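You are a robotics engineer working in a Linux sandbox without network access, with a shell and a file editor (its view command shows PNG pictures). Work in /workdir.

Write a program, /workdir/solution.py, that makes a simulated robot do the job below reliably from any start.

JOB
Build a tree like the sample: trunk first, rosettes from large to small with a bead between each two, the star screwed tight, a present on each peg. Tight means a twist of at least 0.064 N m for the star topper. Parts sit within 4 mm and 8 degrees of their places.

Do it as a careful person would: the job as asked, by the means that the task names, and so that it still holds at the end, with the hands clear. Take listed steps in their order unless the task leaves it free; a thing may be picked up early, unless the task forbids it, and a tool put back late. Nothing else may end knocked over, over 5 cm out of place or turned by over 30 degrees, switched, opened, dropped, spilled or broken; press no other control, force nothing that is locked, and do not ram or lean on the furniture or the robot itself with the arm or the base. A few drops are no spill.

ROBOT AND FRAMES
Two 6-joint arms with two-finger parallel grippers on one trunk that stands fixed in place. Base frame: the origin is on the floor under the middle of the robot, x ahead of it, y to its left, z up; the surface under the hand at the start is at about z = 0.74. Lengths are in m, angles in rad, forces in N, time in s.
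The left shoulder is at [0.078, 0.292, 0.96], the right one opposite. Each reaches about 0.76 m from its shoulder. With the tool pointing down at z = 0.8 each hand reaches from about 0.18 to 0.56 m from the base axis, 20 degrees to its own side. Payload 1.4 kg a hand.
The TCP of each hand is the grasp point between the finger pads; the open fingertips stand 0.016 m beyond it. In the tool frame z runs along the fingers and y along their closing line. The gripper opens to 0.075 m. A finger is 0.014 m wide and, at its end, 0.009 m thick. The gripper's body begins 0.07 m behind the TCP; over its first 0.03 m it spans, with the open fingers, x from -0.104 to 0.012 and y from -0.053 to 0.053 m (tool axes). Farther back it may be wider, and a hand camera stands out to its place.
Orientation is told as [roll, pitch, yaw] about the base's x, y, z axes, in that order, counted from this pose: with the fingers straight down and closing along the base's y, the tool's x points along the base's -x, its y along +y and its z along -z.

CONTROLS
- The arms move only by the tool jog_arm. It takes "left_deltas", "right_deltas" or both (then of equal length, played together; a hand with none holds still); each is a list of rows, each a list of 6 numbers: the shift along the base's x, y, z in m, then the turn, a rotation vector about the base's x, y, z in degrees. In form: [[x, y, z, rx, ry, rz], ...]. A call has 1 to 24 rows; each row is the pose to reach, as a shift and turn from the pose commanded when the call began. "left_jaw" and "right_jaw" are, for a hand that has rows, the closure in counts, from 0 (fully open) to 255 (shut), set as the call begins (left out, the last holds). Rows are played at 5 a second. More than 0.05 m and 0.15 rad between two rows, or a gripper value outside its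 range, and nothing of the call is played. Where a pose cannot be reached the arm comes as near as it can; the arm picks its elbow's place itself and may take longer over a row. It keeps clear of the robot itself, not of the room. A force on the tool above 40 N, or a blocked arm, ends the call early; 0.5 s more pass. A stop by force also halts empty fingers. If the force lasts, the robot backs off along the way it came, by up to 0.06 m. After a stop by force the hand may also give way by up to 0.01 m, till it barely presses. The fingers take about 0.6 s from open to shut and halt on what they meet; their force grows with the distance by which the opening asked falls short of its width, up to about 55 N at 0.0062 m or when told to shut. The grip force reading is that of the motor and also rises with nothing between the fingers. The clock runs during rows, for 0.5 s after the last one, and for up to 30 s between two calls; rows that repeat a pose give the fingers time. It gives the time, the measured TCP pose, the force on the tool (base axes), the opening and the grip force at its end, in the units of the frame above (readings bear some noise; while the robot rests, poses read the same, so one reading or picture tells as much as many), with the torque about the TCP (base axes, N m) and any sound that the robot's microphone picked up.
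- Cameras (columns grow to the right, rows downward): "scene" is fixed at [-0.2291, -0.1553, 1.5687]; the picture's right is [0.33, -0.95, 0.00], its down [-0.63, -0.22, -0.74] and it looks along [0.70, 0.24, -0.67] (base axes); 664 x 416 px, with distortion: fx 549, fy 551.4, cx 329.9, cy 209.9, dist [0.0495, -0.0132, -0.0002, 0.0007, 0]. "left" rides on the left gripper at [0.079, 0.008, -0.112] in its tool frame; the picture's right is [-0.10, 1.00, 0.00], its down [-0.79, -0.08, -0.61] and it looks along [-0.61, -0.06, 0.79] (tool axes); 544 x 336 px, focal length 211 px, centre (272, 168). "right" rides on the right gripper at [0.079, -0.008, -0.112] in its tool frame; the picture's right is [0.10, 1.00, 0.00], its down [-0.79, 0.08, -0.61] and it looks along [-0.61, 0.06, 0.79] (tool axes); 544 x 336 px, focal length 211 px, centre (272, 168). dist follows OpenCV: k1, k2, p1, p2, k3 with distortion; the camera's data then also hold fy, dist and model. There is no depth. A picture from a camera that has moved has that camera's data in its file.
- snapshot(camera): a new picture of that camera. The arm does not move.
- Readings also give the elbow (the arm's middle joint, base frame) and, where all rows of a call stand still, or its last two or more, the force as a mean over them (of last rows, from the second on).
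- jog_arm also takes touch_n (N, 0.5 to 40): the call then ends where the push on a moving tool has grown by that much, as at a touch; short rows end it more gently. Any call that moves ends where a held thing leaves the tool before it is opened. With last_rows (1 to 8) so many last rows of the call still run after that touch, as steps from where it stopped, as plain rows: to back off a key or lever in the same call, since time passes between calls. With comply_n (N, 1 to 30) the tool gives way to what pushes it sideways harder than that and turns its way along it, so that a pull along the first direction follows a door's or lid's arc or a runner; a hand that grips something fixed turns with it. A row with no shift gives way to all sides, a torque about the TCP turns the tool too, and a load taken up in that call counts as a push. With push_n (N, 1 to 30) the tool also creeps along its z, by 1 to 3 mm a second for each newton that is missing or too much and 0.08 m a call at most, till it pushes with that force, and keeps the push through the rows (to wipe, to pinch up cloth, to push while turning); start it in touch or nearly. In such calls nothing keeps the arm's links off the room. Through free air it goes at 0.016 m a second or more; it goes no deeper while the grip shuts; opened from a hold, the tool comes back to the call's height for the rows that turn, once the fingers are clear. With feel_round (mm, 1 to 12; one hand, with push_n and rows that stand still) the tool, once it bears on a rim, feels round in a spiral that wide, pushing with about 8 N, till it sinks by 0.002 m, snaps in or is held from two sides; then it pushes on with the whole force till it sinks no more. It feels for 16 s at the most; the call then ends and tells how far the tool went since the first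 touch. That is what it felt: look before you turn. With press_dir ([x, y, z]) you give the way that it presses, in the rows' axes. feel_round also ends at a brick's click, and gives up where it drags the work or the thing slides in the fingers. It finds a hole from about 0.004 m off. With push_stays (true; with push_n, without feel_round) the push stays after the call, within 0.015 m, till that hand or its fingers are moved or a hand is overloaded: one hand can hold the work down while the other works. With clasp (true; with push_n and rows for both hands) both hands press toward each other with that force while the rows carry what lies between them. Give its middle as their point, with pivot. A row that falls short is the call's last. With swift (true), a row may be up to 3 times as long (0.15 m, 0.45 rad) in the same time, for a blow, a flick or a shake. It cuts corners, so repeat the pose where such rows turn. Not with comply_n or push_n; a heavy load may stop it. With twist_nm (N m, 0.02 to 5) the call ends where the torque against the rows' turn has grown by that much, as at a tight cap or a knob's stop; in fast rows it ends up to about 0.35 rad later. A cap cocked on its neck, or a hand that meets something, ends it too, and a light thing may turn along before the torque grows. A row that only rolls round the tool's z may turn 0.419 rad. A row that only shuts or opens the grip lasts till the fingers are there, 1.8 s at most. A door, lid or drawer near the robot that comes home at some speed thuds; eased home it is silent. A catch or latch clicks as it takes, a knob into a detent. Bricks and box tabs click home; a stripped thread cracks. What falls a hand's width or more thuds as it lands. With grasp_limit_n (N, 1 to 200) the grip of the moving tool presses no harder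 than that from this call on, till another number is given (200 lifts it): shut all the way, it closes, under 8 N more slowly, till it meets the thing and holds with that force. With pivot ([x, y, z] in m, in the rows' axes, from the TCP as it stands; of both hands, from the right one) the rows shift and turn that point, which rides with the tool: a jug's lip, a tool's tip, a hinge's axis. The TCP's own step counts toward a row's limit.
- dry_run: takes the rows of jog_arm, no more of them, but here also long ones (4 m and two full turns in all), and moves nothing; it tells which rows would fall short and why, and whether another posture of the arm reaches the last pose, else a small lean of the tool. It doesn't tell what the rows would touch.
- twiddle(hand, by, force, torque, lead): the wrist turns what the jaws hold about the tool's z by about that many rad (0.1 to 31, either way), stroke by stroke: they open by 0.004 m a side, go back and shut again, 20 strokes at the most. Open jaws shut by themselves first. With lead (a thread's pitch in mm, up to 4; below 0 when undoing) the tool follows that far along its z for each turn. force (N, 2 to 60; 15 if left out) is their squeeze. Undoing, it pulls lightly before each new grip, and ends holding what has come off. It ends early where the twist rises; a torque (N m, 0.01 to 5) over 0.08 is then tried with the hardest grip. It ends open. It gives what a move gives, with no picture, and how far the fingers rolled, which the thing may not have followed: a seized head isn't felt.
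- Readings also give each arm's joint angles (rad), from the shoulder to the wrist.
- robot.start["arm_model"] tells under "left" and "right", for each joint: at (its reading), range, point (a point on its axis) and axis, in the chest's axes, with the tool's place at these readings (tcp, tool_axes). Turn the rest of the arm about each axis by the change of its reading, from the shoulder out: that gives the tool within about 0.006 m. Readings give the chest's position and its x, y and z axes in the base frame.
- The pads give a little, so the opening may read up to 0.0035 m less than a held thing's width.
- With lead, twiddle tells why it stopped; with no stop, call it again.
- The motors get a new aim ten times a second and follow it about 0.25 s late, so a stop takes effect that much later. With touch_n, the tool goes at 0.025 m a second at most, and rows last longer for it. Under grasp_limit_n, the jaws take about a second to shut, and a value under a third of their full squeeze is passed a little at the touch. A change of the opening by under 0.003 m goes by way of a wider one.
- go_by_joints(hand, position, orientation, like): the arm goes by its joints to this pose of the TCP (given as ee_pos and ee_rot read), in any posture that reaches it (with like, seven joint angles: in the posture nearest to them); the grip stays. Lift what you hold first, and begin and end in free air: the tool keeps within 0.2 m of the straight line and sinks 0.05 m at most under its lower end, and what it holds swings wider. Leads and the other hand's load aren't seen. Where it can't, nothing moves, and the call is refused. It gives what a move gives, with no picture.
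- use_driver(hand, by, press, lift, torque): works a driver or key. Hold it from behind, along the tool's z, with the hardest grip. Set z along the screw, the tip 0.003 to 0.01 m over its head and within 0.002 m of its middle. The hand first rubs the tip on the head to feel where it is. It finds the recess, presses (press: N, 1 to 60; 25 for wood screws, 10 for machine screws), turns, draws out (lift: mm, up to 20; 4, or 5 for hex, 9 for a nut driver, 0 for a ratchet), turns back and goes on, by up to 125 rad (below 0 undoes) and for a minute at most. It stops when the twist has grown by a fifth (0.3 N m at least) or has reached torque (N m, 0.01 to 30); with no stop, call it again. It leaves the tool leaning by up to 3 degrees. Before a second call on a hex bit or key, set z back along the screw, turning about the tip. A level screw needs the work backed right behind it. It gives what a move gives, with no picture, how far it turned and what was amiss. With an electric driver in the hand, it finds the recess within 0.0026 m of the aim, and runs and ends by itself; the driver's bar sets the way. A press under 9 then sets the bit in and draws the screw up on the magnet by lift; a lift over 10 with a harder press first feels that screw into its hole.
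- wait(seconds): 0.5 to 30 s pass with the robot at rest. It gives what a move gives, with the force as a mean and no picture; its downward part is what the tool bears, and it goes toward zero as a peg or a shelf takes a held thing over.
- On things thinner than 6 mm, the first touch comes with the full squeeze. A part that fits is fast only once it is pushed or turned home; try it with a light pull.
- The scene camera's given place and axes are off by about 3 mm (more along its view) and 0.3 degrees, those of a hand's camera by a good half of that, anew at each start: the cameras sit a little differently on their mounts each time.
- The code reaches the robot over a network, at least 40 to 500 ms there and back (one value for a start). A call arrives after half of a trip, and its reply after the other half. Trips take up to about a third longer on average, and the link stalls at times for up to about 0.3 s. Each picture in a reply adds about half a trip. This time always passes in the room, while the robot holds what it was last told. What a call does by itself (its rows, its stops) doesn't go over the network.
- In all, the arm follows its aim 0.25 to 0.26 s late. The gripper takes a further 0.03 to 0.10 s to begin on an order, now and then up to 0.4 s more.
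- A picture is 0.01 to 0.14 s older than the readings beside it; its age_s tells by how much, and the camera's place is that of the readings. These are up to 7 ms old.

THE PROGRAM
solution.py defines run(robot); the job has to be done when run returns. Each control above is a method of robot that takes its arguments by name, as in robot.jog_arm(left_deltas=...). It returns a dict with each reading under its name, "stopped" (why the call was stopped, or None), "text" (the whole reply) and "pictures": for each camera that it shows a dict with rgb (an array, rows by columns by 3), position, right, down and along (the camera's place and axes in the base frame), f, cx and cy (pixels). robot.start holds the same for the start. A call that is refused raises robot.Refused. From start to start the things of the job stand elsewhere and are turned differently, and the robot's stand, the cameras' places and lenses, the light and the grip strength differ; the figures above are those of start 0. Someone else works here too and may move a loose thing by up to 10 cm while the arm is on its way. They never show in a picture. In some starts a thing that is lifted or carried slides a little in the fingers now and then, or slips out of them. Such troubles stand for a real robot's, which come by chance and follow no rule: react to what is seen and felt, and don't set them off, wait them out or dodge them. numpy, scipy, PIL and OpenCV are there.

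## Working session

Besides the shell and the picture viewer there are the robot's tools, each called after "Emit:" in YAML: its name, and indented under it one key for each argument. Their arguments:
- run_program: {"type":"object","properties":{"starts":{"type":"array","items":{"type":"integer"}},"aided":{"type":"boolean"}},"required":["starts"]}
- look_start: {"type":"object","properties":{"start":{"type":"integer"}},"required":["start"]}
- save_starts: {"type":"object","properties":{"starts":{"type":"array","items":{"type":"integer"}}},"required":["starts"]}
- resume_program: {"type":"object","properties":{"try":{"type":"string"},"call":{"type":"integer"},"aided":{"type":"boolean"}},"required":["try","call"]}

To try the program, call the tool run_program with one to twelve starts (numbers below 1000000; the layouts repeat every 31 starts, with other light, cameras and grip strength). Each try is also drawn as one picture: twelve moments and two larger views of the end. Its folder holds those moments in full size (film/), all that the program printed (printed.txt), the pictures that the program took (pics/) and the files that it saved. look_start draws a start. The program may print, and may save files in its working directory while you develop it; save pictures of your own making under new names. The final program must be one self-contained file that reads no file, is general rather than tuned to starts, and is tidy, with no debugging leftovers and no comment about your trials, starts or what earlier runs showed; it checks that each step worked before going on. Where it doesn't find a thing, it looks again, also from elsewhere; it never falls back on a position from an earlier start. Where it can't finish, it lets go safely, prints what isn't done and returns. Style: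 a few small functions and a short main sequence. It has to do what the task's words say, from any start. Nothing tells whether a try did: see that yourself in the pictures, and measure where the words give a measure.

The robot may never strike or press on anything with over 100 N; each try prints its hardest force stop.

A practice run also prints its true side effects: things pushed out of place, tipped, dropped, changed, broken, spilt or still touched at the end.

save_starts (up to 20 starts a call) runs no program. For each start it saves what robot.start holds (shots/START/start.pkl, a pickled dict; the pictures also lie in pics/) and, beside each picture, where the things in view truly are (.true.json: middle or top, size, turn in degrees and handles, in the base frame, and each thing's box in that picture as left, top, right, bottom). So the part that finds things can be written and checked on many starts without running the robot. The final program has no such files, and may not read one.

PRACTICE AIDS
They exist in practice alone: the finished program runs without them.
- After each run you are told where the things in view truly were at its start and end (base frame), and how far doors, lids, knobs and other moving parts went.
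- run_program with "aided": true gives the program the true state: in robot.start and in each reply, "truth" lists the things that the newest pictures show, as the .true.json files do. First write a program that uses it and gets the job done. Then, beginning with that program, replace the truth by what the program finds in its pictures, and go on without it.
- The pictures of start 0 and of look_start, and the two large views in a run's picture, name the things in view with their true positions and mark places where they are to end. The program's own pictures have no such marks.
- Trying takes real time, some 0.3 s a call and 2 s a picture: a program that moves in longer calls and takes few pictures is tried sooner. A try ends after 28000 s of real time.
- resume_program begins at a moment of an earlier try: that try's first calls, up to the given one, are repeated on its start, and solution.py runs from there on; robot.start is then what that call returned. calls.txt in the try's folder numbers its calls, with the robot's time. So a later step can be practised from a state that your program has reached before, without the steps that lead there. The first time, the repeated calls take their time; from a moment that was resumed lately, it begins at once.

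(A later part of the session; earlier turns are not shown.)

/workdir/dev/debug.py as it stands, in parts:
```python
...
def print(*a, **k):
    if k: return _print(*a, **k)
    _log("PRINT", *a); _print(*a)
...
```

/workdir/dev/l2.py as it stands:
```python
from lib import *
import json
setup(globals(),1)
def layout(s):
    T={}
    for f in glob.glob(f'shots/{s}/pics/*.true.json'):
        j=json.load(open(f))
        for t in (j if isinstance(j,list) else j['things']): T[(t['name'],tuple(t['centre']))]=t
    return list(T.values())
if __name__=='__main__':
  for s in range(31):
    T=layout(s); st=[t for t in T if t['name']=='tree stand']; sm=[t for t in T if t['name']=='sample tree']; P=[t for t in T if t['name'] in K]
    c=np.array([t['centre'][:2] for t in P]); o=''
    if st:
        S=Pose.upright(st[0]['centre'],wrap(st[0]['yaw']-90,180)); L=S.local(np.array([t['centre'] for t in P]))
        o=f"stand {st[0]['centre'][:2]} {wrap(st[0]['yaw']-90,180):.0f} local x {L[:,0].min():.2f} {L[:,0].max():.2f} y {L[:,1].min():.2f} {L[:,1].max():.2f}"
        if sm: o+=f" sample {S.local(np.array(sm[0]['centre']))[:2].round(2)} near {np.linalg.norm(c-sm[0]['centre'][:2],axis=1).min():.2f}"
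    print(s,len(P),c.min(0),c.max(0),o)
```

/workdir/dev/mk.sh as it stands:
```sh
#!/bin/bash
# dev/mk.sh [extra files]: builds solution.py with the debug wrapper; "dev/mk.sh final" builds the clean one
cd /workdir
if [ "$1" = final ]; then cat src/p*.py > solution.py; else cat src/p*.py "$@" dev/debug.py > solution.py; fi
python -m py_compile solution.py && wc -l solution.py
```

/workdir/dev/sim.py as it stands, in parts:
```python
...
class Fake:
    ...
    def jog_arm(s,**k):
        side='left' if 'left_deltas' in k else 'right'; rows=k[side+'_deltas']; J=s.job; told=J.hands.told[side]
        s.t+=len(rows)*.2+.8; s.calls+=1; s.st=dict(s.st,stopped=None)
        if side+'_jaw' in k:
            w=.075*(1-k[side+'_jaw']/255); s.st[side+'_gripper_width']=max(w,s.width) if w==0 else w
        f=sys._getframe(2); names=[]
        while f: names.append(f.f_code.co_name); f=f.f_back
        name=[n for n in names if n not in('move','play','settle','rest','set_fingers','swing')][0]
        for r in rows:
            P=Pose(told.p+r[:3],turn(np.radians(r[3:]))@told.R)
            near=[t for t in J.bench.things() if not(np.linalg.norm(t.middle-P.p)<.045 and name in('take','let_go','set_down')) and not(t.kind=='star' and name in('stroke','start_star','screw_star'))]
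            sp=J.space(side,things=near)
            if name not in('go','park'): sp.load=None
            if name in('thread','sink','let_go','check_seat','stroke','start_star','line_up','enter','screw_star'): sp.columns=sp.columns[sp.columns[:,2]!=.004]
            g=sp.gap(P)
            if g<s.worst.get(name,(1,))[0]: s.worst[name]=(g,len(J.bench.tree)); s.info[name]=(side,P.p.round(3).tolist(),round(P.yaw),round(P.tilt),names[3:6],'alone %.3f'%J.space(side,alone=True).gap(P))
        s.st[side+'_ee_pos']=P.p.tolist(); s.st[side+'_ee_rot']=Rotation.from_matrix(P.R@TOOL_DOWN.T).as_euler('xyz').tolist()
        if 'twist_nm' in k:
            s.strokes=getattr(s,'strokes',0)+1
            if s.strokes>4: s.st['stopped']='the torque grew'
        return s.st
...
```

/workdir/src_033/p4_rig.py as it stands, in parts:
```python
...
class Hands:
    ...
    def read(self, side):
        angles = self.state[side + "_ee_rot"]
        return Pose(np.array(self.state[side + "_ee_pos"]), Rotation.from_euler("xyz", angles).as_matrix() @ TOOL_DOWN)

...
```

```bash
cd /workdir && python - <<'E'
s=open('dev/sim.py').read()
s=s.replace("if s.strokes>4: s.st['stopped']='the torque grew'","if s.strokes>4: s.st['stopped']='the torque grew'; s.st[side+'_wrist_torque']=[0,0,.2]")
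s=s.replace("'stroke','start_star','screw_star'))]","'stroke','press_home','start_star','screw_star'))]").replace("'check_seat','stroke',","'check_seat','stroke','press_home',")
open('dev/sim.py','w').write(s)
E
OMP_NUM_THREADS=1 timeout 400 python dev/sim.py 5 18 2>&1 | cut -c1-700
```

```text
5 816s cpu 150 [] ['MOVE@0 present [0.72 0.06]->[ 0.58 -0.18]', 'pres:r+12/61 g1 r18', 'MOVE@0 present [ 0.73 -0.  ]->[ 0.46 -0.28]', 'MOVE@13 present [ 0.58 -0.18]->[ 0.46 -0.28]'] {'go': "-4@0('right', [0.671, -0.052, 0.817], 47, 59, ['pick', 'bring_forward', 'stack'], 'alone -0.004')"}
18 752s cpu 337 [] ['pres:r+10/50 g2 r27', 'MOVE@0 present [ 0.71 -0.08]->[ 0.54 -0.28]', 'pres:r+40/56 g2 r45', 'MOVE@13 present [ 0.68 -0.13]->[0.54 0.22]'] {}
```

```bash
cd /workdir && dev/mk.sh final && rm -rf src_037 && cp -r src src_037 && cp solution.py dev/final_037.py && grep -n -i -E "debug|truth|open\(|pickle|start [0-9]|layout" solution.py
```

```text
1661 solution.py
```

Emit:
run_program:
  starts: [1000,1001,1002,1003,1004,1005,1006,1007,1008,1009,1010,1011]

```text
start 1000: the program ran to its end; ended at 1235 s after 712 calls; force stops 0; side effects: none; picture: runs/037_start1000/film.png
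truly, at the start (base frame, m): tree stand middle [0.519, -0.103, 0.868], turned -90.0 degrees; tree trunk middle [0.406, -0.237, 0.754], turned 120.0 degrees; paper rosette middle [0.644, 0.149, 0.749], turned -87.0 degrees; spacer bead middle [0.414, 0.054, 0.748], turned -92.0 degrees; paper rosette middle [0.653, -0.3, 0.749], turned -86.0 degrees; spacer bead middle [0.487, 0.044, 0.748], turned -71.0 degrees; paper rosette middle [0.442, 0.285, 0.749], turned -25.0 degrees; spacer bead middle [0.397, -0.051, 0.748], turned 18.0 degrees; paper rosette middle [0.503, -0.479, 0.749], turned -117.0 degrees; spacer bead middle [0.382, -0.13, 0.748], turned -102.0 degrees; paper rosette middle [0.454, 0.129, 0.749], turned -73.0 degrees; spacer bead middle [0.428, -0.107, 0.748], turned -85.0 degrees; paper rosette middle [0.544, -0.275, 0.749], turned -94.0 degrees; round present middle [0.648, -0.04, 0.755], turned 151.0 degrees; round present middle [0.637, -0.142, 0.755], turned -115.0 degrees; star topper middle [0.639, -0.444, 0.774], turned 142.0 degrees
truly, at the end (base frame, m): tree stand middle [0.517, -0.101, 0.868], turned -93.0 degrees; tree trunk middle [0.517, -0.101, 0.774], turned 133.0 degrees; paper rosette middle [0.517, -0.102, 0.797], turned -110.0 degrees; paper rosette middle [0.518, -0.101, 0.832], turned -59.0 degrees; spacer bead middle [0.517, -0.101, 0.954], turned -65.0 degrees; paper rosette middle [0.517, -0.101, 0.867], turned -67.0 degrees; paper rosette middle [0.517, -0.101, 0.902], turned -77.0 degrees; paper rosette middle [0.517, -0.101, 0.936], turned -91.0 degrees; spacer bead middle [0.517, -0.101, 0.919], turned -73.0 degrees; paper rosette middle [0.517, -0.101, 0.971], turned -80.0 degrees; round present middle [0.52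, -0.014, 0.775], turned 103.0 degrees; round present middle [0.513, -0.189, 0.775], turned -107.0 degrees; star topper middle [0.517, -0.101, 1.019], turned -159.0 degrees
Trouble: the trunk is not where it was.
The tree is built.

start 1001: the program ran to its end; ended at 1483 s after 658 calls; force stops 0; side effects: none; picture: runs/037_start1001/film.png
truly, at the start (base frame, m): tree stand middle [0.535, 0.015, 0.868], turned -90.0 degrees; tree trunk middle [0.414, -0.157, 0.754], turned -91.0 degrees; paper rosette middle [0.692, 0.234, 0.749], turned -87.0 degrees; spacer bead middle [0.431, 0.142, 0.748], turned -83.0 degrees; paper rosette middle [0.643, -0.248, 0.749], turned -83.0 degrees; spacer bead middle [0.402, 0.088, 0.748], turned -143.0 degrees; paper rosette middle [0.621, 0.419, 0.749], turned -142.0 degrees; spacer bead middle [0.438, 0.042, 0.748], turned -61.0 degrees; paper rosette middle [0.563, -0.389, 0.749], turned -76.0 degrees; spacer bead middle [0.435, -0.01, 0.748], turned -67.0 degrees; paper rosette middle [0.43, 0.224, 0.749], turned 151.0 degrees; spacer bead middle [0.401, -0.056, 0.748], turned -64.0 degrees; paper rosette middle [0.498, -0.143, 0.749], turned 157.0 degrees; round present middle [0.559, 0.181, 0.755], turned -95.0 degrees; round present middle [0.662, 0.069, 0.755], turned -153.0 degrees; star topper middle [0.521, -0.263, 0.774], turned -2.0 degrees
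truly, at the end (base frame, m): tree stand middle [0.535, 0.018, 0.868], turned -96.0 degrees; tree trunk middle [0.536, 0.018, 0.774], turned -68.0 degrees; paper rosette middle [0.536, 0.018, 0.797], turned -116.0 degrees; paper rosette middle [0.536, 0.018, 0.832], turned -23.0 degrees; paper rosette middle [0.535, 0.018, 0.867], turned 166.0 degrees; paper rosette middle [0.536, 0.018, 0.902], turned -40.0 degrees; paper rosette middle [0.536, 0.018, 0.936], turned 123.0 degrees; paper rosette middle [0.536, 0.018, 0.971], turned 166.0 degrees; round present middle [0.546, 0.105, 0.775], turned -173.0 degrees; round present middle [0.526, -0.069, 0.775], turned -80.0 degrees; star topper middle [0.535, 0.018, 1.019], turned 27.0 degrees
The tree is built.

start 1002: the program ran to its end; ended at 1193 s after 655 calls; force stops 0; side effects: none; picture: runs/037_start1002/film.png
truly, at the start (base frame, m): tree stand middle [0.41, -0.07, 0.868], turned -91.0 degrees; tree trunk middle [0.305, -0.304, 0.754], turned -86.0 degrees; paper rosette middle [0.602, 0.131, 0.749], turned -96.0 degrees; spacer bead middle [0.337, 0.114, 0.748], turned -66.0 degrees; paper rosette middle [0.529, -0.3, 0.749], turned -80.0 degrees; spacer bead middle [0.288, 0.011, 0.748], turned -107.0 degrees; paper rosette middle [0.421, 0.285, 0.749], turned -113.0 degrees; spacer bead middle [0.285, -0.039, 0.748], turned 44.0 degrees; paper rosette middle [0.52, -0.465, 0.749], turned -97.0 degrees; spacer bead middle [0.285, -0.1, 0.748], turned -82.0 degrees; paper rosette middle [0.442, 0.106, 0.749], turned -100.0 degrees; spacer bead middle [0.318, -0.189, 0.748], turned -78.0 degrees; paper rosette middle [0.39, -0.253, 0.749], turned -122.0 degrees;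 round present middle [0.582, -0.077, 0.755], turned -55.0 degrees; round present middle [0.557, -0.176, 0.755], turned -98.0 degrees; star topper middle [0.319, -0.364, 0.774], turned -110.0 degrees
truly, at the end (base frame, m): tree stand middle [0.402, -0.066, 0.868], turned -91.0 degrees; tree trunk middle [0.403, -0.066, 0.774], turned 11.0 degrees; paper rosette middle [0.403, -0.066, 0.797], turned -120.0 degrees; spacer bead middle [0.403, -0.066, 0.815], turned -78.0 degrees; paper rosette middle [0.403, -0.066, 0.832], turned -36.0 degrees; spacer bead middle [0.403, -0.065, 0.919], turned -92.0 degrees; paper rosette middle [0.403, -0.066, 0.867], turned -159.0 degrees; spacer bead middle [0.403, -0.066, 0.884], turned 66.0 degrees; paper rosette middle [0.403, -0.066, 0.902], turned -36.0 degrees; spacer bead middle [0.403, -0.066, 0.849], turned -69.0 degrees; paper rosette middle [0.403, -0.065, 0.936], turned -117.0 degrees; spacer bead middle [0.403, -0.065, 0.954], turned -58.0 degrees; paper rosette middle [0.403, -0.066, 0.971], turned -97.0 degrees; round present middle [0.405, 0.022, 0.775], turned -98.0 degrees; round present middle [0.401, -0.153, 0.775], turned -24.0 degrees; star topper middle [0.402, -0.066, 1.019], turned -147.0 degrees
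The tree is built.

start 1003: the program ran to its end; ended at 1167 s after 679 calls; force stops 0; side effects: none; picture: runs/037_start1003/film.png
truly, at the start (base frame, m): tree stand middle [0.505, -0.12, 0.868], turned -89.0 degrees; tree trunk middle [0.349, -0.268, 0.754], turned -115.0 degrees; paper rosette middle [0.579, 0.093, 0.749], turned -78.0 degrees; spacer bead middle [0.33, 0.041, 0.748], turned -90.0 degrees; paper rosette middle [0.607, -0.321, 0.749], turned -101.0 degrees; spacer bead middle [0.407, -0.017, 0.748], turned -119.0 degrees; paper rosette middle [0.458, 0.267, 0.749], turned -103.0 degrees; spacer bead middle [0.409, -0.126, 0.748], turned -90.0 degrees; paper rosette middle [0.411, -0.399, 0.749], turned 13.0 degrees; spacer bead middle [0.339, -0.046, 0.748], turned -126.0 degrees; paper rosette middle [0.438, 0.086, 0.749], turned -78.0 degrees; spacer bead middle [0.345, -0.141, 0.748], turned -91.0 degrees; paper rosette middle [0.439, -0.289, 0.749], turned -68.0 degrees; round present middle [0.672, -0.108, 0.755], turned 20.0 degrees; round present middle [0.607, -0.053, 0.755], turned -121.0 degrees; star topper middle [0.566, -0.47, 0.774], turned 57.0 degrees
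truly, at the end (base frame, m): tree stand middle [0.502, -0.118, 0.868], turned -91.0 degrees; tree trunk middle [0.502, -0.118, 0.774], turned -102.0 degrees; paper rosette middle [0.502, -0.118, 0.797], turned -113.0 degrees; spacer bead middle [0.502, -0.118, 0.919], turned -126.0 degrees; paper rosette middle [0.502, -0.118, 0.832], turned -92.0 degrees; spacer bead middle [0.502, -0.118, 0.815], turned -137.0 degrees; paper rosette middle [0.502, -0.118, 0.867], turned -146.0 degrees; paper rosette middle [0.502, -0.118, 0.902], turned 45.0 degrees; spacer bead middle [0.502, -0.118, 0.849], turned -137.0 degrees; paper rosette middle [0.502, -0.118, 0.936], turned -104.0 degrees; spacer bead middle [0.502, -0.118, 0.954], turned -138.0 degrees; paper rosette middle [0.502, -0.118, 0.971], turned -51.0 degrees; round present middle [0.499, -0.206, 0.775], turned 59.0 degrees; round present middle [0.503, -0.031, 0.775], turned -150.0 degrees; star topper middle [0.502, -0.118, 1.019], turned 20.0 degrees
The tree is built.

start 1004: the program ran to its end; ended at 1265 s after 655 calls; force stops 0; side effects: none; picture: runs/037_start1004/film.png
truly, at the start (base frame, m): tree stand middle [0.47, 0.075, 0.868], turned -84.0 degrees; tree trunk middle [0.345, -0.103, 0.754], turned -126.0 degrees; paper rosette middle [0.696, 0.235, 0.749], turned -107.0 degrees; spacer bead middle [0.36, 0.199, 0.748], turned -21.0 degrees; paper rosette middle [0.569, -0.145, 0.749], turned -96.0 degrees; spacer bead middle [0.365, 0.147, 0.748], turned -92.0 degrees; paper rosette middle [0.486, 0.48, 0.749], turned -39.0 degrees; spacer bead middle [0.359, 0.079, 0.748], turned 110.0 degrees; paper rosette middle [0.374, -0.231, 0.749], turned -63.0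 degrees; spacer bead middle [0.343, 0.027, 0.748], turned -76.0 degrees; paper rosette middle [0.433, 0.306, 0.749], turned -82.0 degrees; spacer bead middle [0.348, -0.021, 0.748], turned -96.0 degrees; paper rosette middle [0.408, -0.098, 0.749], turned -179.0 degrees; round present middle [0.54, 0.227, 0.755], turned -114.0 degrees; round present middle [0.595, -0.001, 0.755], turned -94.0 degrees; star topper middle [0.344, -0.367, 0.774], turned 7.0 degrees
truly, at the end (base frame, m): tree stand middle [0.474, 0.079, 0.868], turned -91.0 degrees; tree trunk middle [0.474, 0.08, 0.774], turned -124.0 degrees; paper rosette middle [0.474, 0.079, 0.797], turned -124.0 degrees; spacer bead middle [0.473, 0.079, 0.815], turned -33.0 degrees; paper rosette middle [0.474, 0.079, 0.832], turned -78.0 degrees; spacer bead middle [0.474, 0.079, 0.849], turned -123.0 degrees; paper rosette middle [0.474, 0.079, 0.867], turned -104.0 degrees; paper rosette middle [0.474, 0.079, 0.902], turned -41.0 degrees; paper rosette middle [0.474, 0.079, 0.936], turned -119.0 degrees; paper rosette middle [0.474, 0.079, 0.971], turned -167.0 degrees; round present middle [0.475, 0.167, 0.775], turned 168.0 degrees; round present middle [0.472, -0.008, 0.775], turned -33.0 degrees; star topper middle [0.474, 0.079, 1.019], turned 120.0 degrees
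The tree is built.

start 1005: the program ran to its end; ended at 1212 s after 682 calls; force stops 0; side effects: none; picture: runs/037_start1005/film.png
truly, at the start (base frame, m): tree stand middle [0.537, -0.113, 0.868], turned -92.0 degrees; tree trunk middle [0.379, -0.236, 0.754], turned -93.0 degrees; paper rosette middle [0.654, 0.097, 0.749], turned -90.0 degrees; spacer bead middle [0.409, 0.093, 0.748], turned 134.0 degrees; paper rosette middle [0.621, -0.307, 0.749], turned 94.0 degrees; spacer bead middle [0.411, -0.001, 0.748], turned -98.0 degrees; paper rosette middle [0.625, 0.262, 0.749], turned -141.0 degrees; spacer bead middle [0.42, -0.041, 0.748], turned -177.0 degrees; paper rosette middle [0.485, -0.399, 0.749], turned -91.0 degrees; spacer bead middle [0.399, -0.131, 0.748], turned 32.0 degrees; paper rosette middle [0.483, 0.065, 0.749], turned 86.0 degrees; spacer bead middle [0.409, -0.188, 0.748], turned -96.0 degrees; paper rosette middle [0.483, -0.277, 0.749], turned -106.0 degrees; round present middle [0.671, -0.05, 0.755], turned -121.0 degrees; round present middle [0.646, -0.139, 0.755], turned -66.0 degrees; star topper middle [0.399, -0.355, 0.774], turned -142.0 degrees
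truly, at the end (base frame, m): tree stand middle [0.534, -0.11, 0.868], turned -94.0 degrees; tree trunk middle [0.534, -0.11, 0.774], turned -93.0 degrees; paper rosette middle [0.534, -0.11, 0.797], turned -112.0 degrees; spacer bead middle [0.534, -0.11, 0.815], turned 87.0 degrees; paper rosette middle [0.534, -0.11, 0.832], turned 116.0 degrees; spacer bead middle [0.534, -0.11, 0.954], turned -120.0 degrees; paper rosette middle [0.534, -0.11, 0.867], turned 180.0 degrees; spacer bead middle [0.534, -0.11, 0.919], turned 128.0 degrees; paper rosette middle [0.534, -0.11, 0.902], turned -107.0 degrees; spacer bead middle [0.534, -0.11, 0.884], turned 45.0 degrees; paper rosette middle [0.534, -0.11, 0.936], turned 63.0 degrees; spacer bead middle [0.534, -0.11, 0.849], turned -93.0 degrees; paper rosette middle [0.534, -0.11, 0.971], turned -82.0 degrees; round present middle [0.541, -0.022, 0.775], turned -167.0 degrees; round present middle [0.527, -0.197, 0.775], turned 2.0 degrees; star topper middle [0.534, -0.11, 1.019], turned -161.0 degrees
Trouble: the present is not where it was.
The tree is built.

start 1006: the program ran to its end; ended at 1223 s after 721 calls; force stops 0; side effects: none; picture: runs/037_start1006/film.png
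truly, at the start (base frame, m): tree stand middle [0.545, -0.047, 0.868], turned -92.0 degrees; tree trunk middle [0.384, -0.179, 0.754], turned -87.0 degrees; paper rosette middle [0.675, 0.213, 0.749], turned -70.0 degrees; spacer bead middle [0.436, 0.14, 0.748], turned -102.0 degrees; paper rosette middle [0.627, -0.252, 0.749], turned -87.0 degrees; spacer bead middle [0.445, 0.093, 0.748], turned -88.0 degrees; paper rosette middle [0.465, 0.279, 0.749], turned -160.0 degrees; spacer bead middle [0.382, 0.056, 0.748], turned -82.0 degrees; paper rosette middle [0.56, -0.424, 0.749], turned -96.0 degrees; spacer bead middle [0.396, -0.037, 0.748], turned -125.0 degrees; paper rosette middle [0.518, 0.158, 0.749], turned -99.0 degrees; spacer bead middle [0.441, -0.097, 0.748], turned -105.0 degrees; paper rosette middle [0.484, -0.254, 0.749], turned -61.0 degrees; round present middle [0.676, 0.043, 0.755], turned -101.0 degrees; round present middle [0.708, -0.087, 0.755], turned -106.0 degrees; star topper middle [0.398, -0.273, 0.774], turned -119.0 degrees
truly, at the end (base frame, m): tree stand middle [0.546, -0.047, 0.868], turned -93.0 degrees; tree trunk middle [0.546, -0.047, 0.774], turned -85.0 degrees; paper rosette middle [0.546, -0.046, 0.797], turned -104.0 degrees; spacer bead middle [0.546, -0.047, 0.919], turned -104.0 degrees; paper rosette middle [0.545, -0.046, 0.832], turned -67.0 degrees; paper rosette middle [0.546, -0.046, 0.867], turned 167.0 degrees; paper rosette middle [0.546, -0.046, 0.902], turned -52.0 degrees; paper rosette middle [0.546, -0.046, 0.936], turned -116.0 degrees; spacer bead middle [0.546, -0.046, 0.954], turned -106.0 degrees; paper rosette middle [0.546, -0.046, 0.971], turned 30.0 degrees; round present middle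 [0.55, 0.041, 0.775], turned -166.0 degrees; round present middle [0.541, -0.134, 0.775], turned -61.0 degrees; star topper middle [0.546, -0.047, 1.019], turned -152.0 degrees
The tree is built.

start 1007: the program ran to its end; ended at 1400 s after 678 calls; force stops 0; side effects: none; picture: runs/037_start1007/film.png
truly, at the start (base frame, m): tree stand middle [0.47, -0.049, 0.868], turned -79.0 degrees; tree trunk middle [0.35, -0.248, 0.754], turned -118.0 degrees; paper rosette middle [0.64, 0.204, 0.749], turned -75.0 degrees; spacer bead middle [0.344, 0.105, 0.748], turned -106.0 degrees; paper rosette middle [0.594, -0.283, 0.749], turned -92.0 degrees; spacer bead middle [0.341, 0.038, 0.748], turned -75.0 degrees; paper rosette middle [0.471, 0.298, 0.749], turned -97.0 degrees; spacer bead middle [0.36, -0.011, 0.748], turned -127.0 degrees; paper rosette middle [0.509, -0.42, 0.749], turned -116.0 degrees; spacer bead middle [0.326, -0.055, 0.748], turned -93.0 degrees; paper rosette middle [0.453, 0.134, 0.749], turned 111.0 degrees; spacer bead middle [0.365, -0.106, 0.748], turned -87.0 degrees; paper rosette middle [0.462, -0.232, 0.749], turned -106.0 degrees; round present middle [0.641, 0.048, 0.755], turned -106.0 degrees; round present middle [0.617, -0.139, 0.755], turned -85.0 degrees; star topper middle [0.373, -0.431, 0.774], turned 44.0 degrees
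truly, at the end (base frame, m): tree stand middle [0.467, -0.048, 0.868], turned -82.0 degrees; tree trunk middle [0.467, -0.048, 0.774], turned -130.0 degrees; paper rosette middle [0.468, -0.048, 0.797], turned -110.0 degrees; spacer bead middle [0.467, -0.048, 0.849], turned -128.0 degrees; paper rosette middle [0.467, -0.047, 0.832], turned -69.0 degrees; paper rosette middle [0.467, -0.047, 0.867], turned -143.0 degrees; paper rosette middle [0.467, -0.048, 0.902], turned -69.0 degrees; paper rosette middle [0.467, -0.048, 0.936], turned 92.0 degrees; spacer bead middle [0.468, -0.048, 0.815], turned -67.0 degrees; paper rosette middle [0.467, -0.048, 0.971], turned -81.0 degrees; round present middle [0.454, 0.039, 0.775], turned -160.0 degrees; round present middle [0.48, -0.135, 0.775], turned -5.0 degrees; star topper middle [0.467, -0.048, 1.019], turned 29.0 degrees
Trouble: the trunk is not where it was.
The tree is built.

start 1008: the program ran to its end; ended at 1201 s after 699 calls; force stops 0; side effects: none; picture: runs/037_start1008/film.png
truly, at the start (base frame, m): tree stand middle [0.447, 0.019, 0.868], turned -85.0 degrees; tree trunk middle [0.324, -0.191, 0.754], turned -76.0 degrees; paper rosette middle [0.556, 0.255, 0.749], turned -81.0 degrees; spacer bead middle [0.281, 0.193, 0.748], turned 123.0 degrees; paper rosette middle [0.532, -0.198, 0.749], turned -79.0 degrees; spacer bead middle [0.347, 0.027, 0.748], turned -94.0 degrees; paper rosette middle [0.383, 0.406, 0.749], turned -71.0 degrees; spacer bead middle [0.282, 0.051, 0.748], turned -120.0 degrees; paper rosette middle [0.431, -0.365, 0.749], turned -84.0 degrees; spacer bead middle [0.328, -0.125, 0.748], turned -84.0 degrees; paper rosette middle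 [0.356, 0.196, 0.749], turned -104.0 degrees; spacer bead middle [0.286, -0.054, 0.748], turned -121.0 degrees; paper rosette middle [0.391, -0.193, 0.749], turned -105.0 degrees; round present middle [0.566, 0.066, 0.755], turned -67.0 degrees; round present middle [0.592, -0.004, 0.755], turned -79.0 degrees; star topper middle [0.324, -0.393, 0.774], turned -139.0 degrees
truly, at the end (base frame, m): tree stand middle [0.448, 0.026, 0.868], turned -92.0 degrees; paper rosette middle [0.449, 0.026, 0.797], turned -111.0 degrees; paper rosette middle [0.448, 0.027, 0.832], turned -58.0 degrees; paper rosette middle [0.448, 0.026, 0.867], turned -124.0 degrees; paper rosette middle [0.448, 0.026, 0.902], turned -35.0 degrees; paper rosette middle [0.448, 0.026, 0.971], turned -92.0 degrees; round present middle [0.451, 0.114, 0.775], turned -82.0 degrees; round present middle [0.445, -0.061, 0.775], turned -41.0 degrees; star topper middle [0.448, 0.026, 1.019], turned -147.0 degrees
Trouble: the rosette is not where it was.
The tree is built.

start 1009: the program ran to its end; ended at 1255 s after 668 calls; force stops 0; side effects: none; picture: runs/037_start1009/film.png
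truly, at the start (base frame, m): tree stand middle [0.471, -0.073, 0.868], turned -96.0 degrees; tree trunk middle [0.377, -0.234, 0.754], turned -95.0 degrees; paper rosette middle [0.668, 0.098, 0.749], turned -117.0 degrees; spacer bead middle [0.342, 0.053, 0.748], turned -83.0 degrees; paper rosette middle [0.616, -0.337, 0.749], turned -95.0 degrees; spacer bead middle [0.365, -0.004, 0.748], turned -92.0 degrees; paper rosette middle [0.484, 0.31, 0.749], turned -54.0 degrees; spacer bead middle [0.361, -0.059, 0.748], turned -105.0 degrees; paper rosette middle [0.407, -0.435, 0.749], turned -118.0 degrees; spacer bead middle [0.365, -0.126, 0.748], turned -91.0 degrees; paper rosette middle [0.428, 0.119, 0.749], turned -59.0 degrees; spacer bead middle [0.37, -0.169, 0.748], turned -91.0 degrees; paper rosette middle [0.487, -0.259, 0.749], turned -71.0 degrees; round present middle [0.629, -0.059, 0.755], turned -91.0 degrees; round present middle [0.657, -0.143, 0.755], turned -95.0 degrees; star topper middle [0.359, -0.309, 0.774], turned -19.0 degrees
truly, at the end (base frame, m): tree stand middle [0.464, -0.067, 0.868], turned -103.0 degrees; tree trunk middle [0.464, -0.066, 0.774], turned -72.0 degrees; paper rosette middle [0.465, -0.066, 0.797], turned -154.0 degrees; paper rosette middle [0.465, -0.066, 0.832], turned -70.0 degrees; paper rosette middle [0.464, -0.066, 0.867], turned -114.0 degrees; spacer bead middle [0.465, -0.067, 0.815], turned -117.0 degrees; paper rosette middle [0.464, -0.066, 0.902], turned -80.0 degrees; spacer bead middle [0.464, -0.067, 0.849], turned -72.0 degrees; paper rosette middle [0.464, -0.066, 0.936], turned -81.0 degrees; paper rosette middle [0.464, -0.066, 0.971], turned -46.0 degrees; round present middle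 [0.484, 0.019, 0.775], turned -167.0 degrees; star topper middle [0.464, -0.067, 1.019], turned 22.0 degrees
Trouble: the present is not where it was.
The tree is built.

start 1010: the program ran to its end; ended at 1649 s after 743 calls; force stops 0; side effects: none; picture: runs/037_start1010/film.png
truly, at the start (base frame, m): tree stand middle [0.562, -0.091, 0.868], turned -94.0 degrees; tree trunk middle [0.392, -0.237, 0.754], turned -85.0 degrees; paper rosette middle [0.639, 0.111, 0.749], turned -88.0 degrees; spacer bead middle [0.453, -0.011, 0.748], turned 0.0 degrees; paper rosette middle [0.663, -0.339, 0.749], turned -92.0 degrees; spacer bead middle [0.455, 0.033, 0.748], turned -115.0 degrees; paper rosette middle [0.532, 0.301, 0.749], turned -54.0 degrees; spacer bead middle [0.424, -0.051, 0.748], turned -92.0 degrees; paper rosette middle [0.512, -0.48, 0.749], turned -107.0 degrees; spacer bead middle [0.446, -0.105, 0.748], turned -106.0 degrees; paper rosette middle [0.464, 0.145, 0.749], turned -60.0 degrees; spacer bead middle [0.386, -0.14, 0.748], turned 9.0 degrees; paper rosette middle [0.424, -0.309, 0.749], turned -69.0 degrees; round present middle [0.707, -0.077, 0.755], turned -93.0 degrees; round present middle [0.678, -0.132, 0.755], turned -91.0 degrees; star topper middle [0.657, -0.542, 0.774], turned 70.0 degrees
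truly, at the end (base frame, m): tree stand middle [0.558, -0.086, 0.868], turned -97.0 degrees; tree trunk middle [0.558, -0.086, 0.774], turned -93.0 degrees; paper rosette middle [0.558, -0.086, 0.797], turned -108.0 degrees; spacer bead middle [0.558, -0.086, 0.815], turned -2.0 degrees; paper rosette middle [0.558, -0.086, 0.832], turned -67.0 degrees; spacer bead middle [0.558, -0.086, 0.849], turned -137.0 degrees; paper rosette middle [0.558, -0.086, 0.867], turned -97.0 degrees; spacer bead middle [0.558, -0.086, 0.919], turned -94.0 degrees; paper rosette middle [0.558, -0.086, 0.902], turned -62.0 degrees; paper rosette middle [0.558, -0.086, 0.936], turned -90.0 degrees; spacer bead middle [0.558, -0.086, 0.954], turned -3.0 degrees; paper rosette middle [0.558, -0.086, 0.971], turned -48.0 degrees; round present middle [0.547, -0.173, 0.775], turned -38.0 degrees; round present middle [0.569, 0.001, 0.775], turned 178.0 degrees; star topper middle [0.558, -0.086, 1.019], turned 108.0 degrees
Trouble: the present is not where it was.
The tree is built.

start 1011: the program ran to its end; ended at 1287 s after 750 calls; force stops 0; side effects: none; picture: runs/037_start1011/film.png
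truly, at the start (base frame, m): tree stand middle [0.541, -0.076, 0.868], turned 78.0 degrees; tree trunk middle [0.44, -0.289, 0.754], turned -58.0 degrees; paper rosette middle [0.689, 0.14, 0.749], turned -88.0 degrees; spacer bead middle [0.375, -0.007, 0.748], turned -92.0 degrees; paper rosette middle [0.653, -0.324, 0.749], turned -84.0 degrees; spacer bead middle [0.418, -0.003, 0.748], turned -112.0 degrees; paper rosette middle [0.532, 0.258, 0.749], turned -75.0 degrees; spacer bead middle [0.386, -0.135, 0.748], turned -79.0 degrees; paper rosette middle [0.568, -0.465, 0.749], turned -94.0 degrees; spacer bead middle [0.417, -0.051, 0.748], turned -71.0 degrees; paper rosette middle [0.504, 0.103, 0.749], turned -106.0 degrees; spacer bead middle [0.433, -0.24, 0.748], turned -82.0 degrees; paper rosette middle [0.525, -0.298, 0.749], turned -18.0 degrees; round present middle [0.662, -0.062, 0.755], turned -116.0 degrees; round present middle [0.663, -0.138, 0.755], turned -60.0 degrees; star topper middle [0.416, -0.372, 0.774], turned -176.0 degrees
truly, at the end (base frame, m): tree stand middle [0.528, -0.065, 0.868], turned 74.0 degrees; tree trunk middle [0.529, -0.064, 0.774], turned -1.0 degrees; paper rosette middle [0.529, -0.065, 0.797], turned -109.0 degrees; spacer bead middle [0.529, -0.065, 0.815], turned -113.0 degrees; paper rosette middle [0.529, -0.065, 0.832], turned -48.0 degrees; paper rosette middle [0.529, -0.065, 0.867], turned -110.0 degrees; spacer bead middle [0.529, -0.065, 0.919], turned -90.0 degrees; paper rosette middle [0.529, -0.065, 0.902], turned -63.0 degrees; spacer bead middle [0.529, -0.065, 0.849], turned -89.0 degrees; paper rosette middle [0.529, -0.065, 0.936], turned -135.0 degrees; spacer bead middle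 [0.529, -0.065, 0.954], turned -71.0 degrees; paper rosette middle [0.529, -0.065, 0.971], turned 1.0 degrees; round present middle [0.504, -0.149, 0.775], turned -88.0 degrees; round present middle [0.552, 0.02, 0.775], turned -120.0 degrees; star topper middle [0.528, -0.065, 1.019], turned -158.0 degrees
The tree is built.
```

```bash
cd /workdir; for s in 1004 1008 1009; do ls runs/037_start$s/film | tail -2; ls runs/037_start$s/pics | grep png | tail -4 | tr '\n' ' '; echo; done; grep -c . runs/037_start1004/calls.txt; grep -v "jog_arm$" runs/037_start1004/calls.txt | grep -v "snapshot" | head; python - <<'E'
import cv2,glob,numpy as np
ims=[]
for s in (1008,1009,1004):
    f=sorted(glob.glob(f'/workdir/runs/037_start{s}/film/*.png'))[-1]; im=cv2.imread(f); print(f,im.shape); ims.append(im)
cv2.imwrite('/workdir/dev/a.png',np.vstack(ims))
E
```

```text
10_1111s.png
11_1265s.png
696_right.png 698_left.png 699_right.png 708_left.png 
10_1106s.png
11_1201s.png
737_left.png 739_right.png 740_left.png 751_right.png 
10_1171s.png
11_1255s.png
707_right.png 709_left.png 710_right.png 720_left.png 
655
/workdir/runs/037_start1008/film/11_1201s.png (400, 640, 3)
/workdir/runs/037_start1009/film/11_1255s.png (400, 640, 3)
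/workdir/runs/037_start1004/film/11_1265s.png (400, 640, 3)
```

View /workdir/runs/037_start1009/film.png

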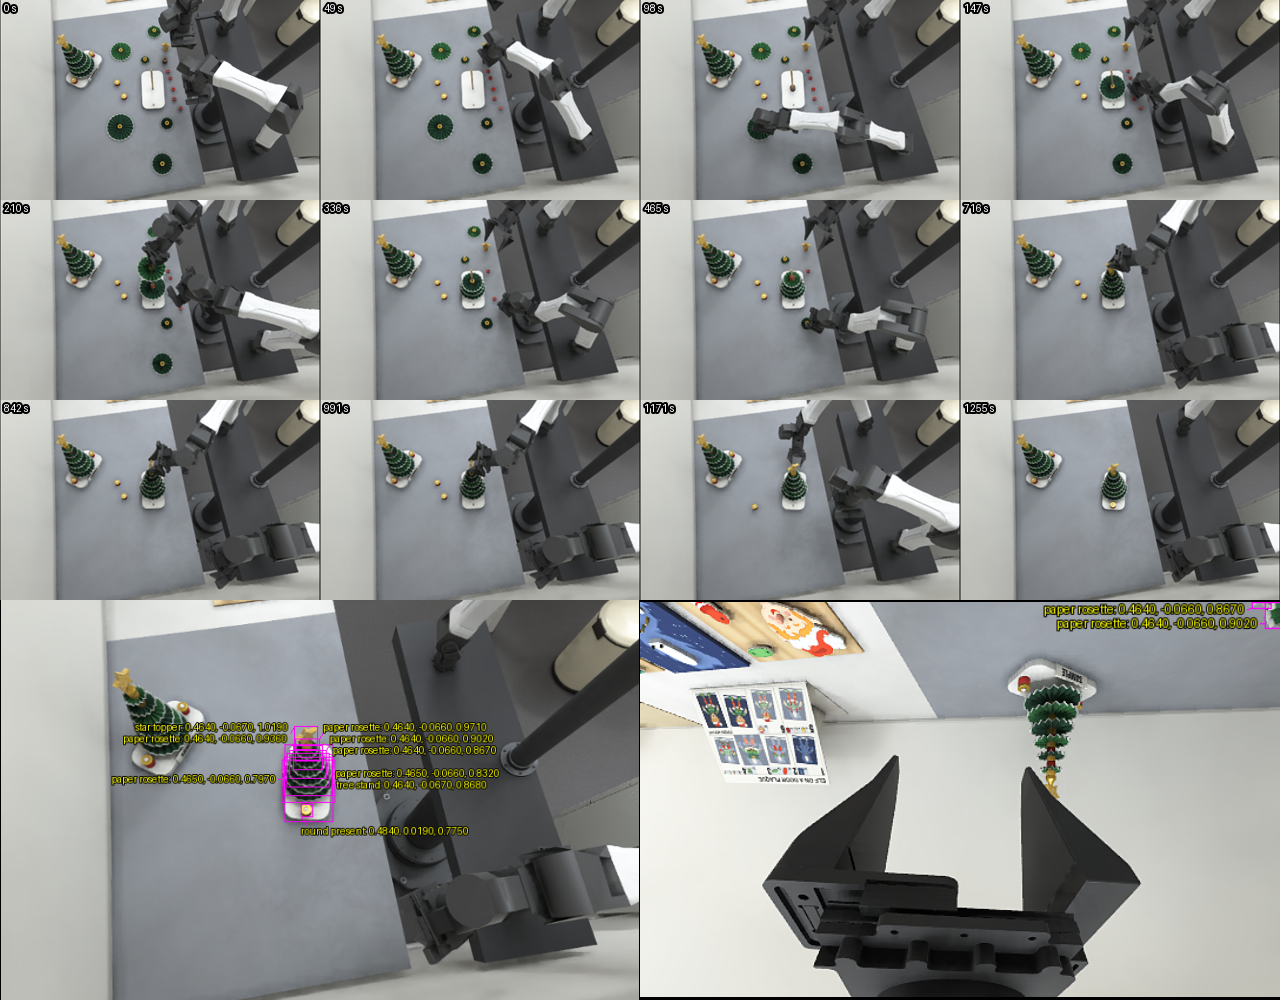

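View /workdir/runs/037_start1008/film.png

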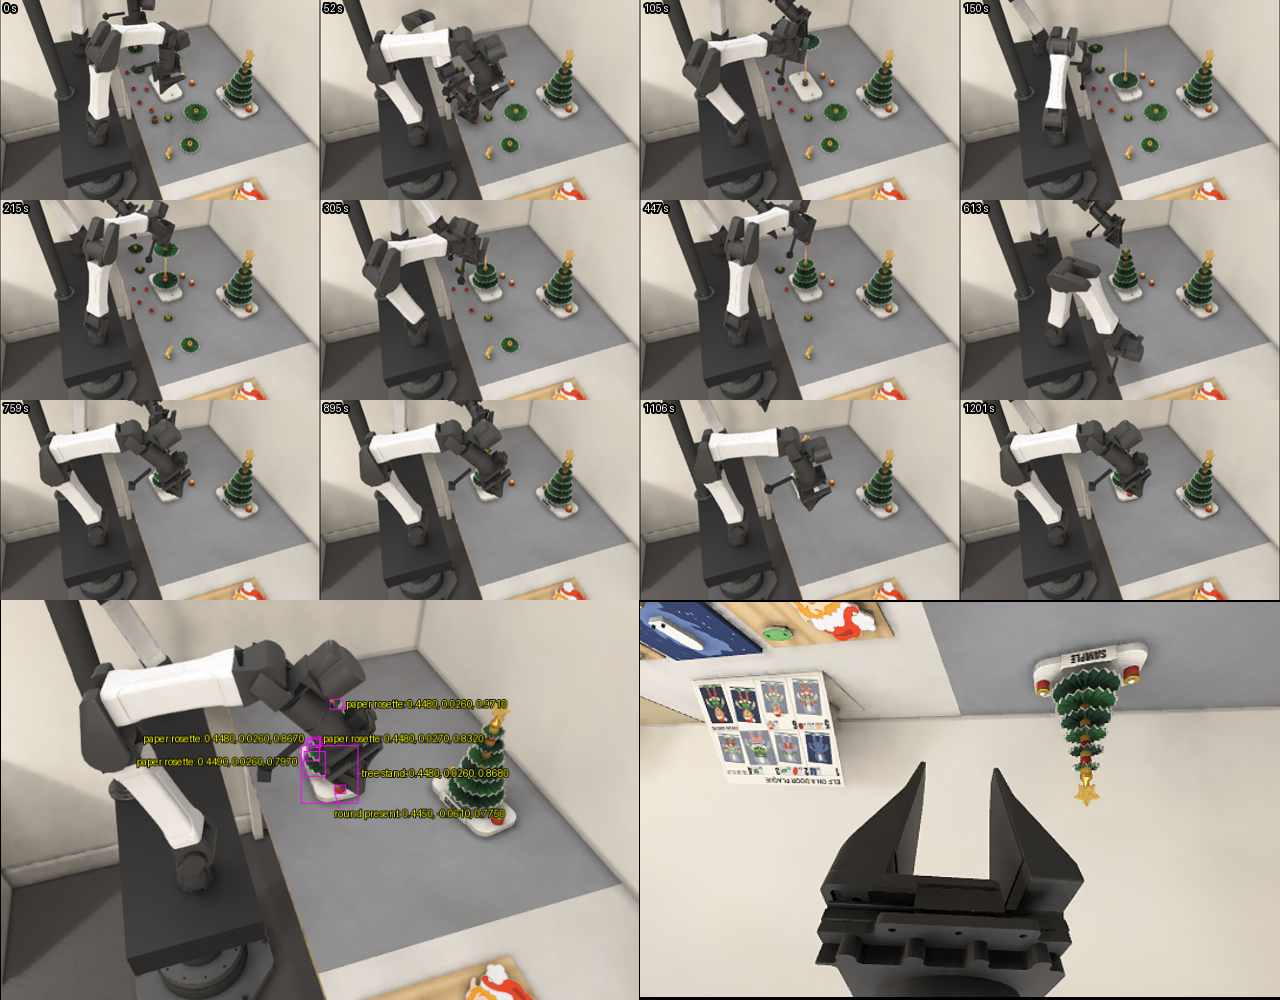

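```bash
cd /workdir; cmp solution.py dev/final_037.py && echo same; wc -l solution.py; ls runs | tail -15; ls runs/037_start1009/pics | tail -20; ls runs/037_start1008/pics | tail -12; cat runs/037_start1004/printed.txt | tail -20
```

```text
same
1661 solution.py
036_start183
036_start186
036_start197
037_start1000
037_start1001
037_start1002
037_start1003
037_start1004
037_start1005
037_start1006
037_start1007
037_start1008
037_start1009
037_start1010
037_start1011
685_left.json
685_left.png
688_right.json
688_right.png
689_scene.json
689_scene.png
692_left.json
692_left.png
695_left.json
695_left.png
706_left.json
706_left.png
707_right.json
707_right.png
709_left.json
709_left.png
710_right.json
710_right.png
720_left.json
720_left.png
725_right.json
725_right.png
736_right.json
736_right.png
737_left.json
737_left.png
739_right.json
739_right.png
740_left.json
740_left.png
751_right.json
751_right.png
The tree is built.
```

```bash
cd /workdir; python3 - <<'E'
import glob,cv2,numpy as np
def sheet(d,n,out):
    fs=sorted(glob.glob(d+'/pics/*.png'),key=lambda f:int(f.split('/')[-1].split('_')[0]))[-n:]
    ims=[]
    for f in fs:
        im=cv2.resize(cv2.imread(f),(544,336))
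        cv2.putText(im,f.split('/')[-1],(5,20),0,0.6,(0,0,255),2)
        ims.append(im)
    while len(ims)%3: ims.append(np.zeros_like(ims[0]))
    cv2.imwrite(out,np.vstack([np.hstack(ims[i:i+3]) for i in range(0,len(ims),3)]))
sheet('runs/037_start1009',12,'/tmp/s1009.png')
sheet('runs/037_start1008',6,'/tmp/s1008.png')
sheet('runs/037_start1004',9,'/tmp/s1004.png')
E
```

```text
(no output)
```

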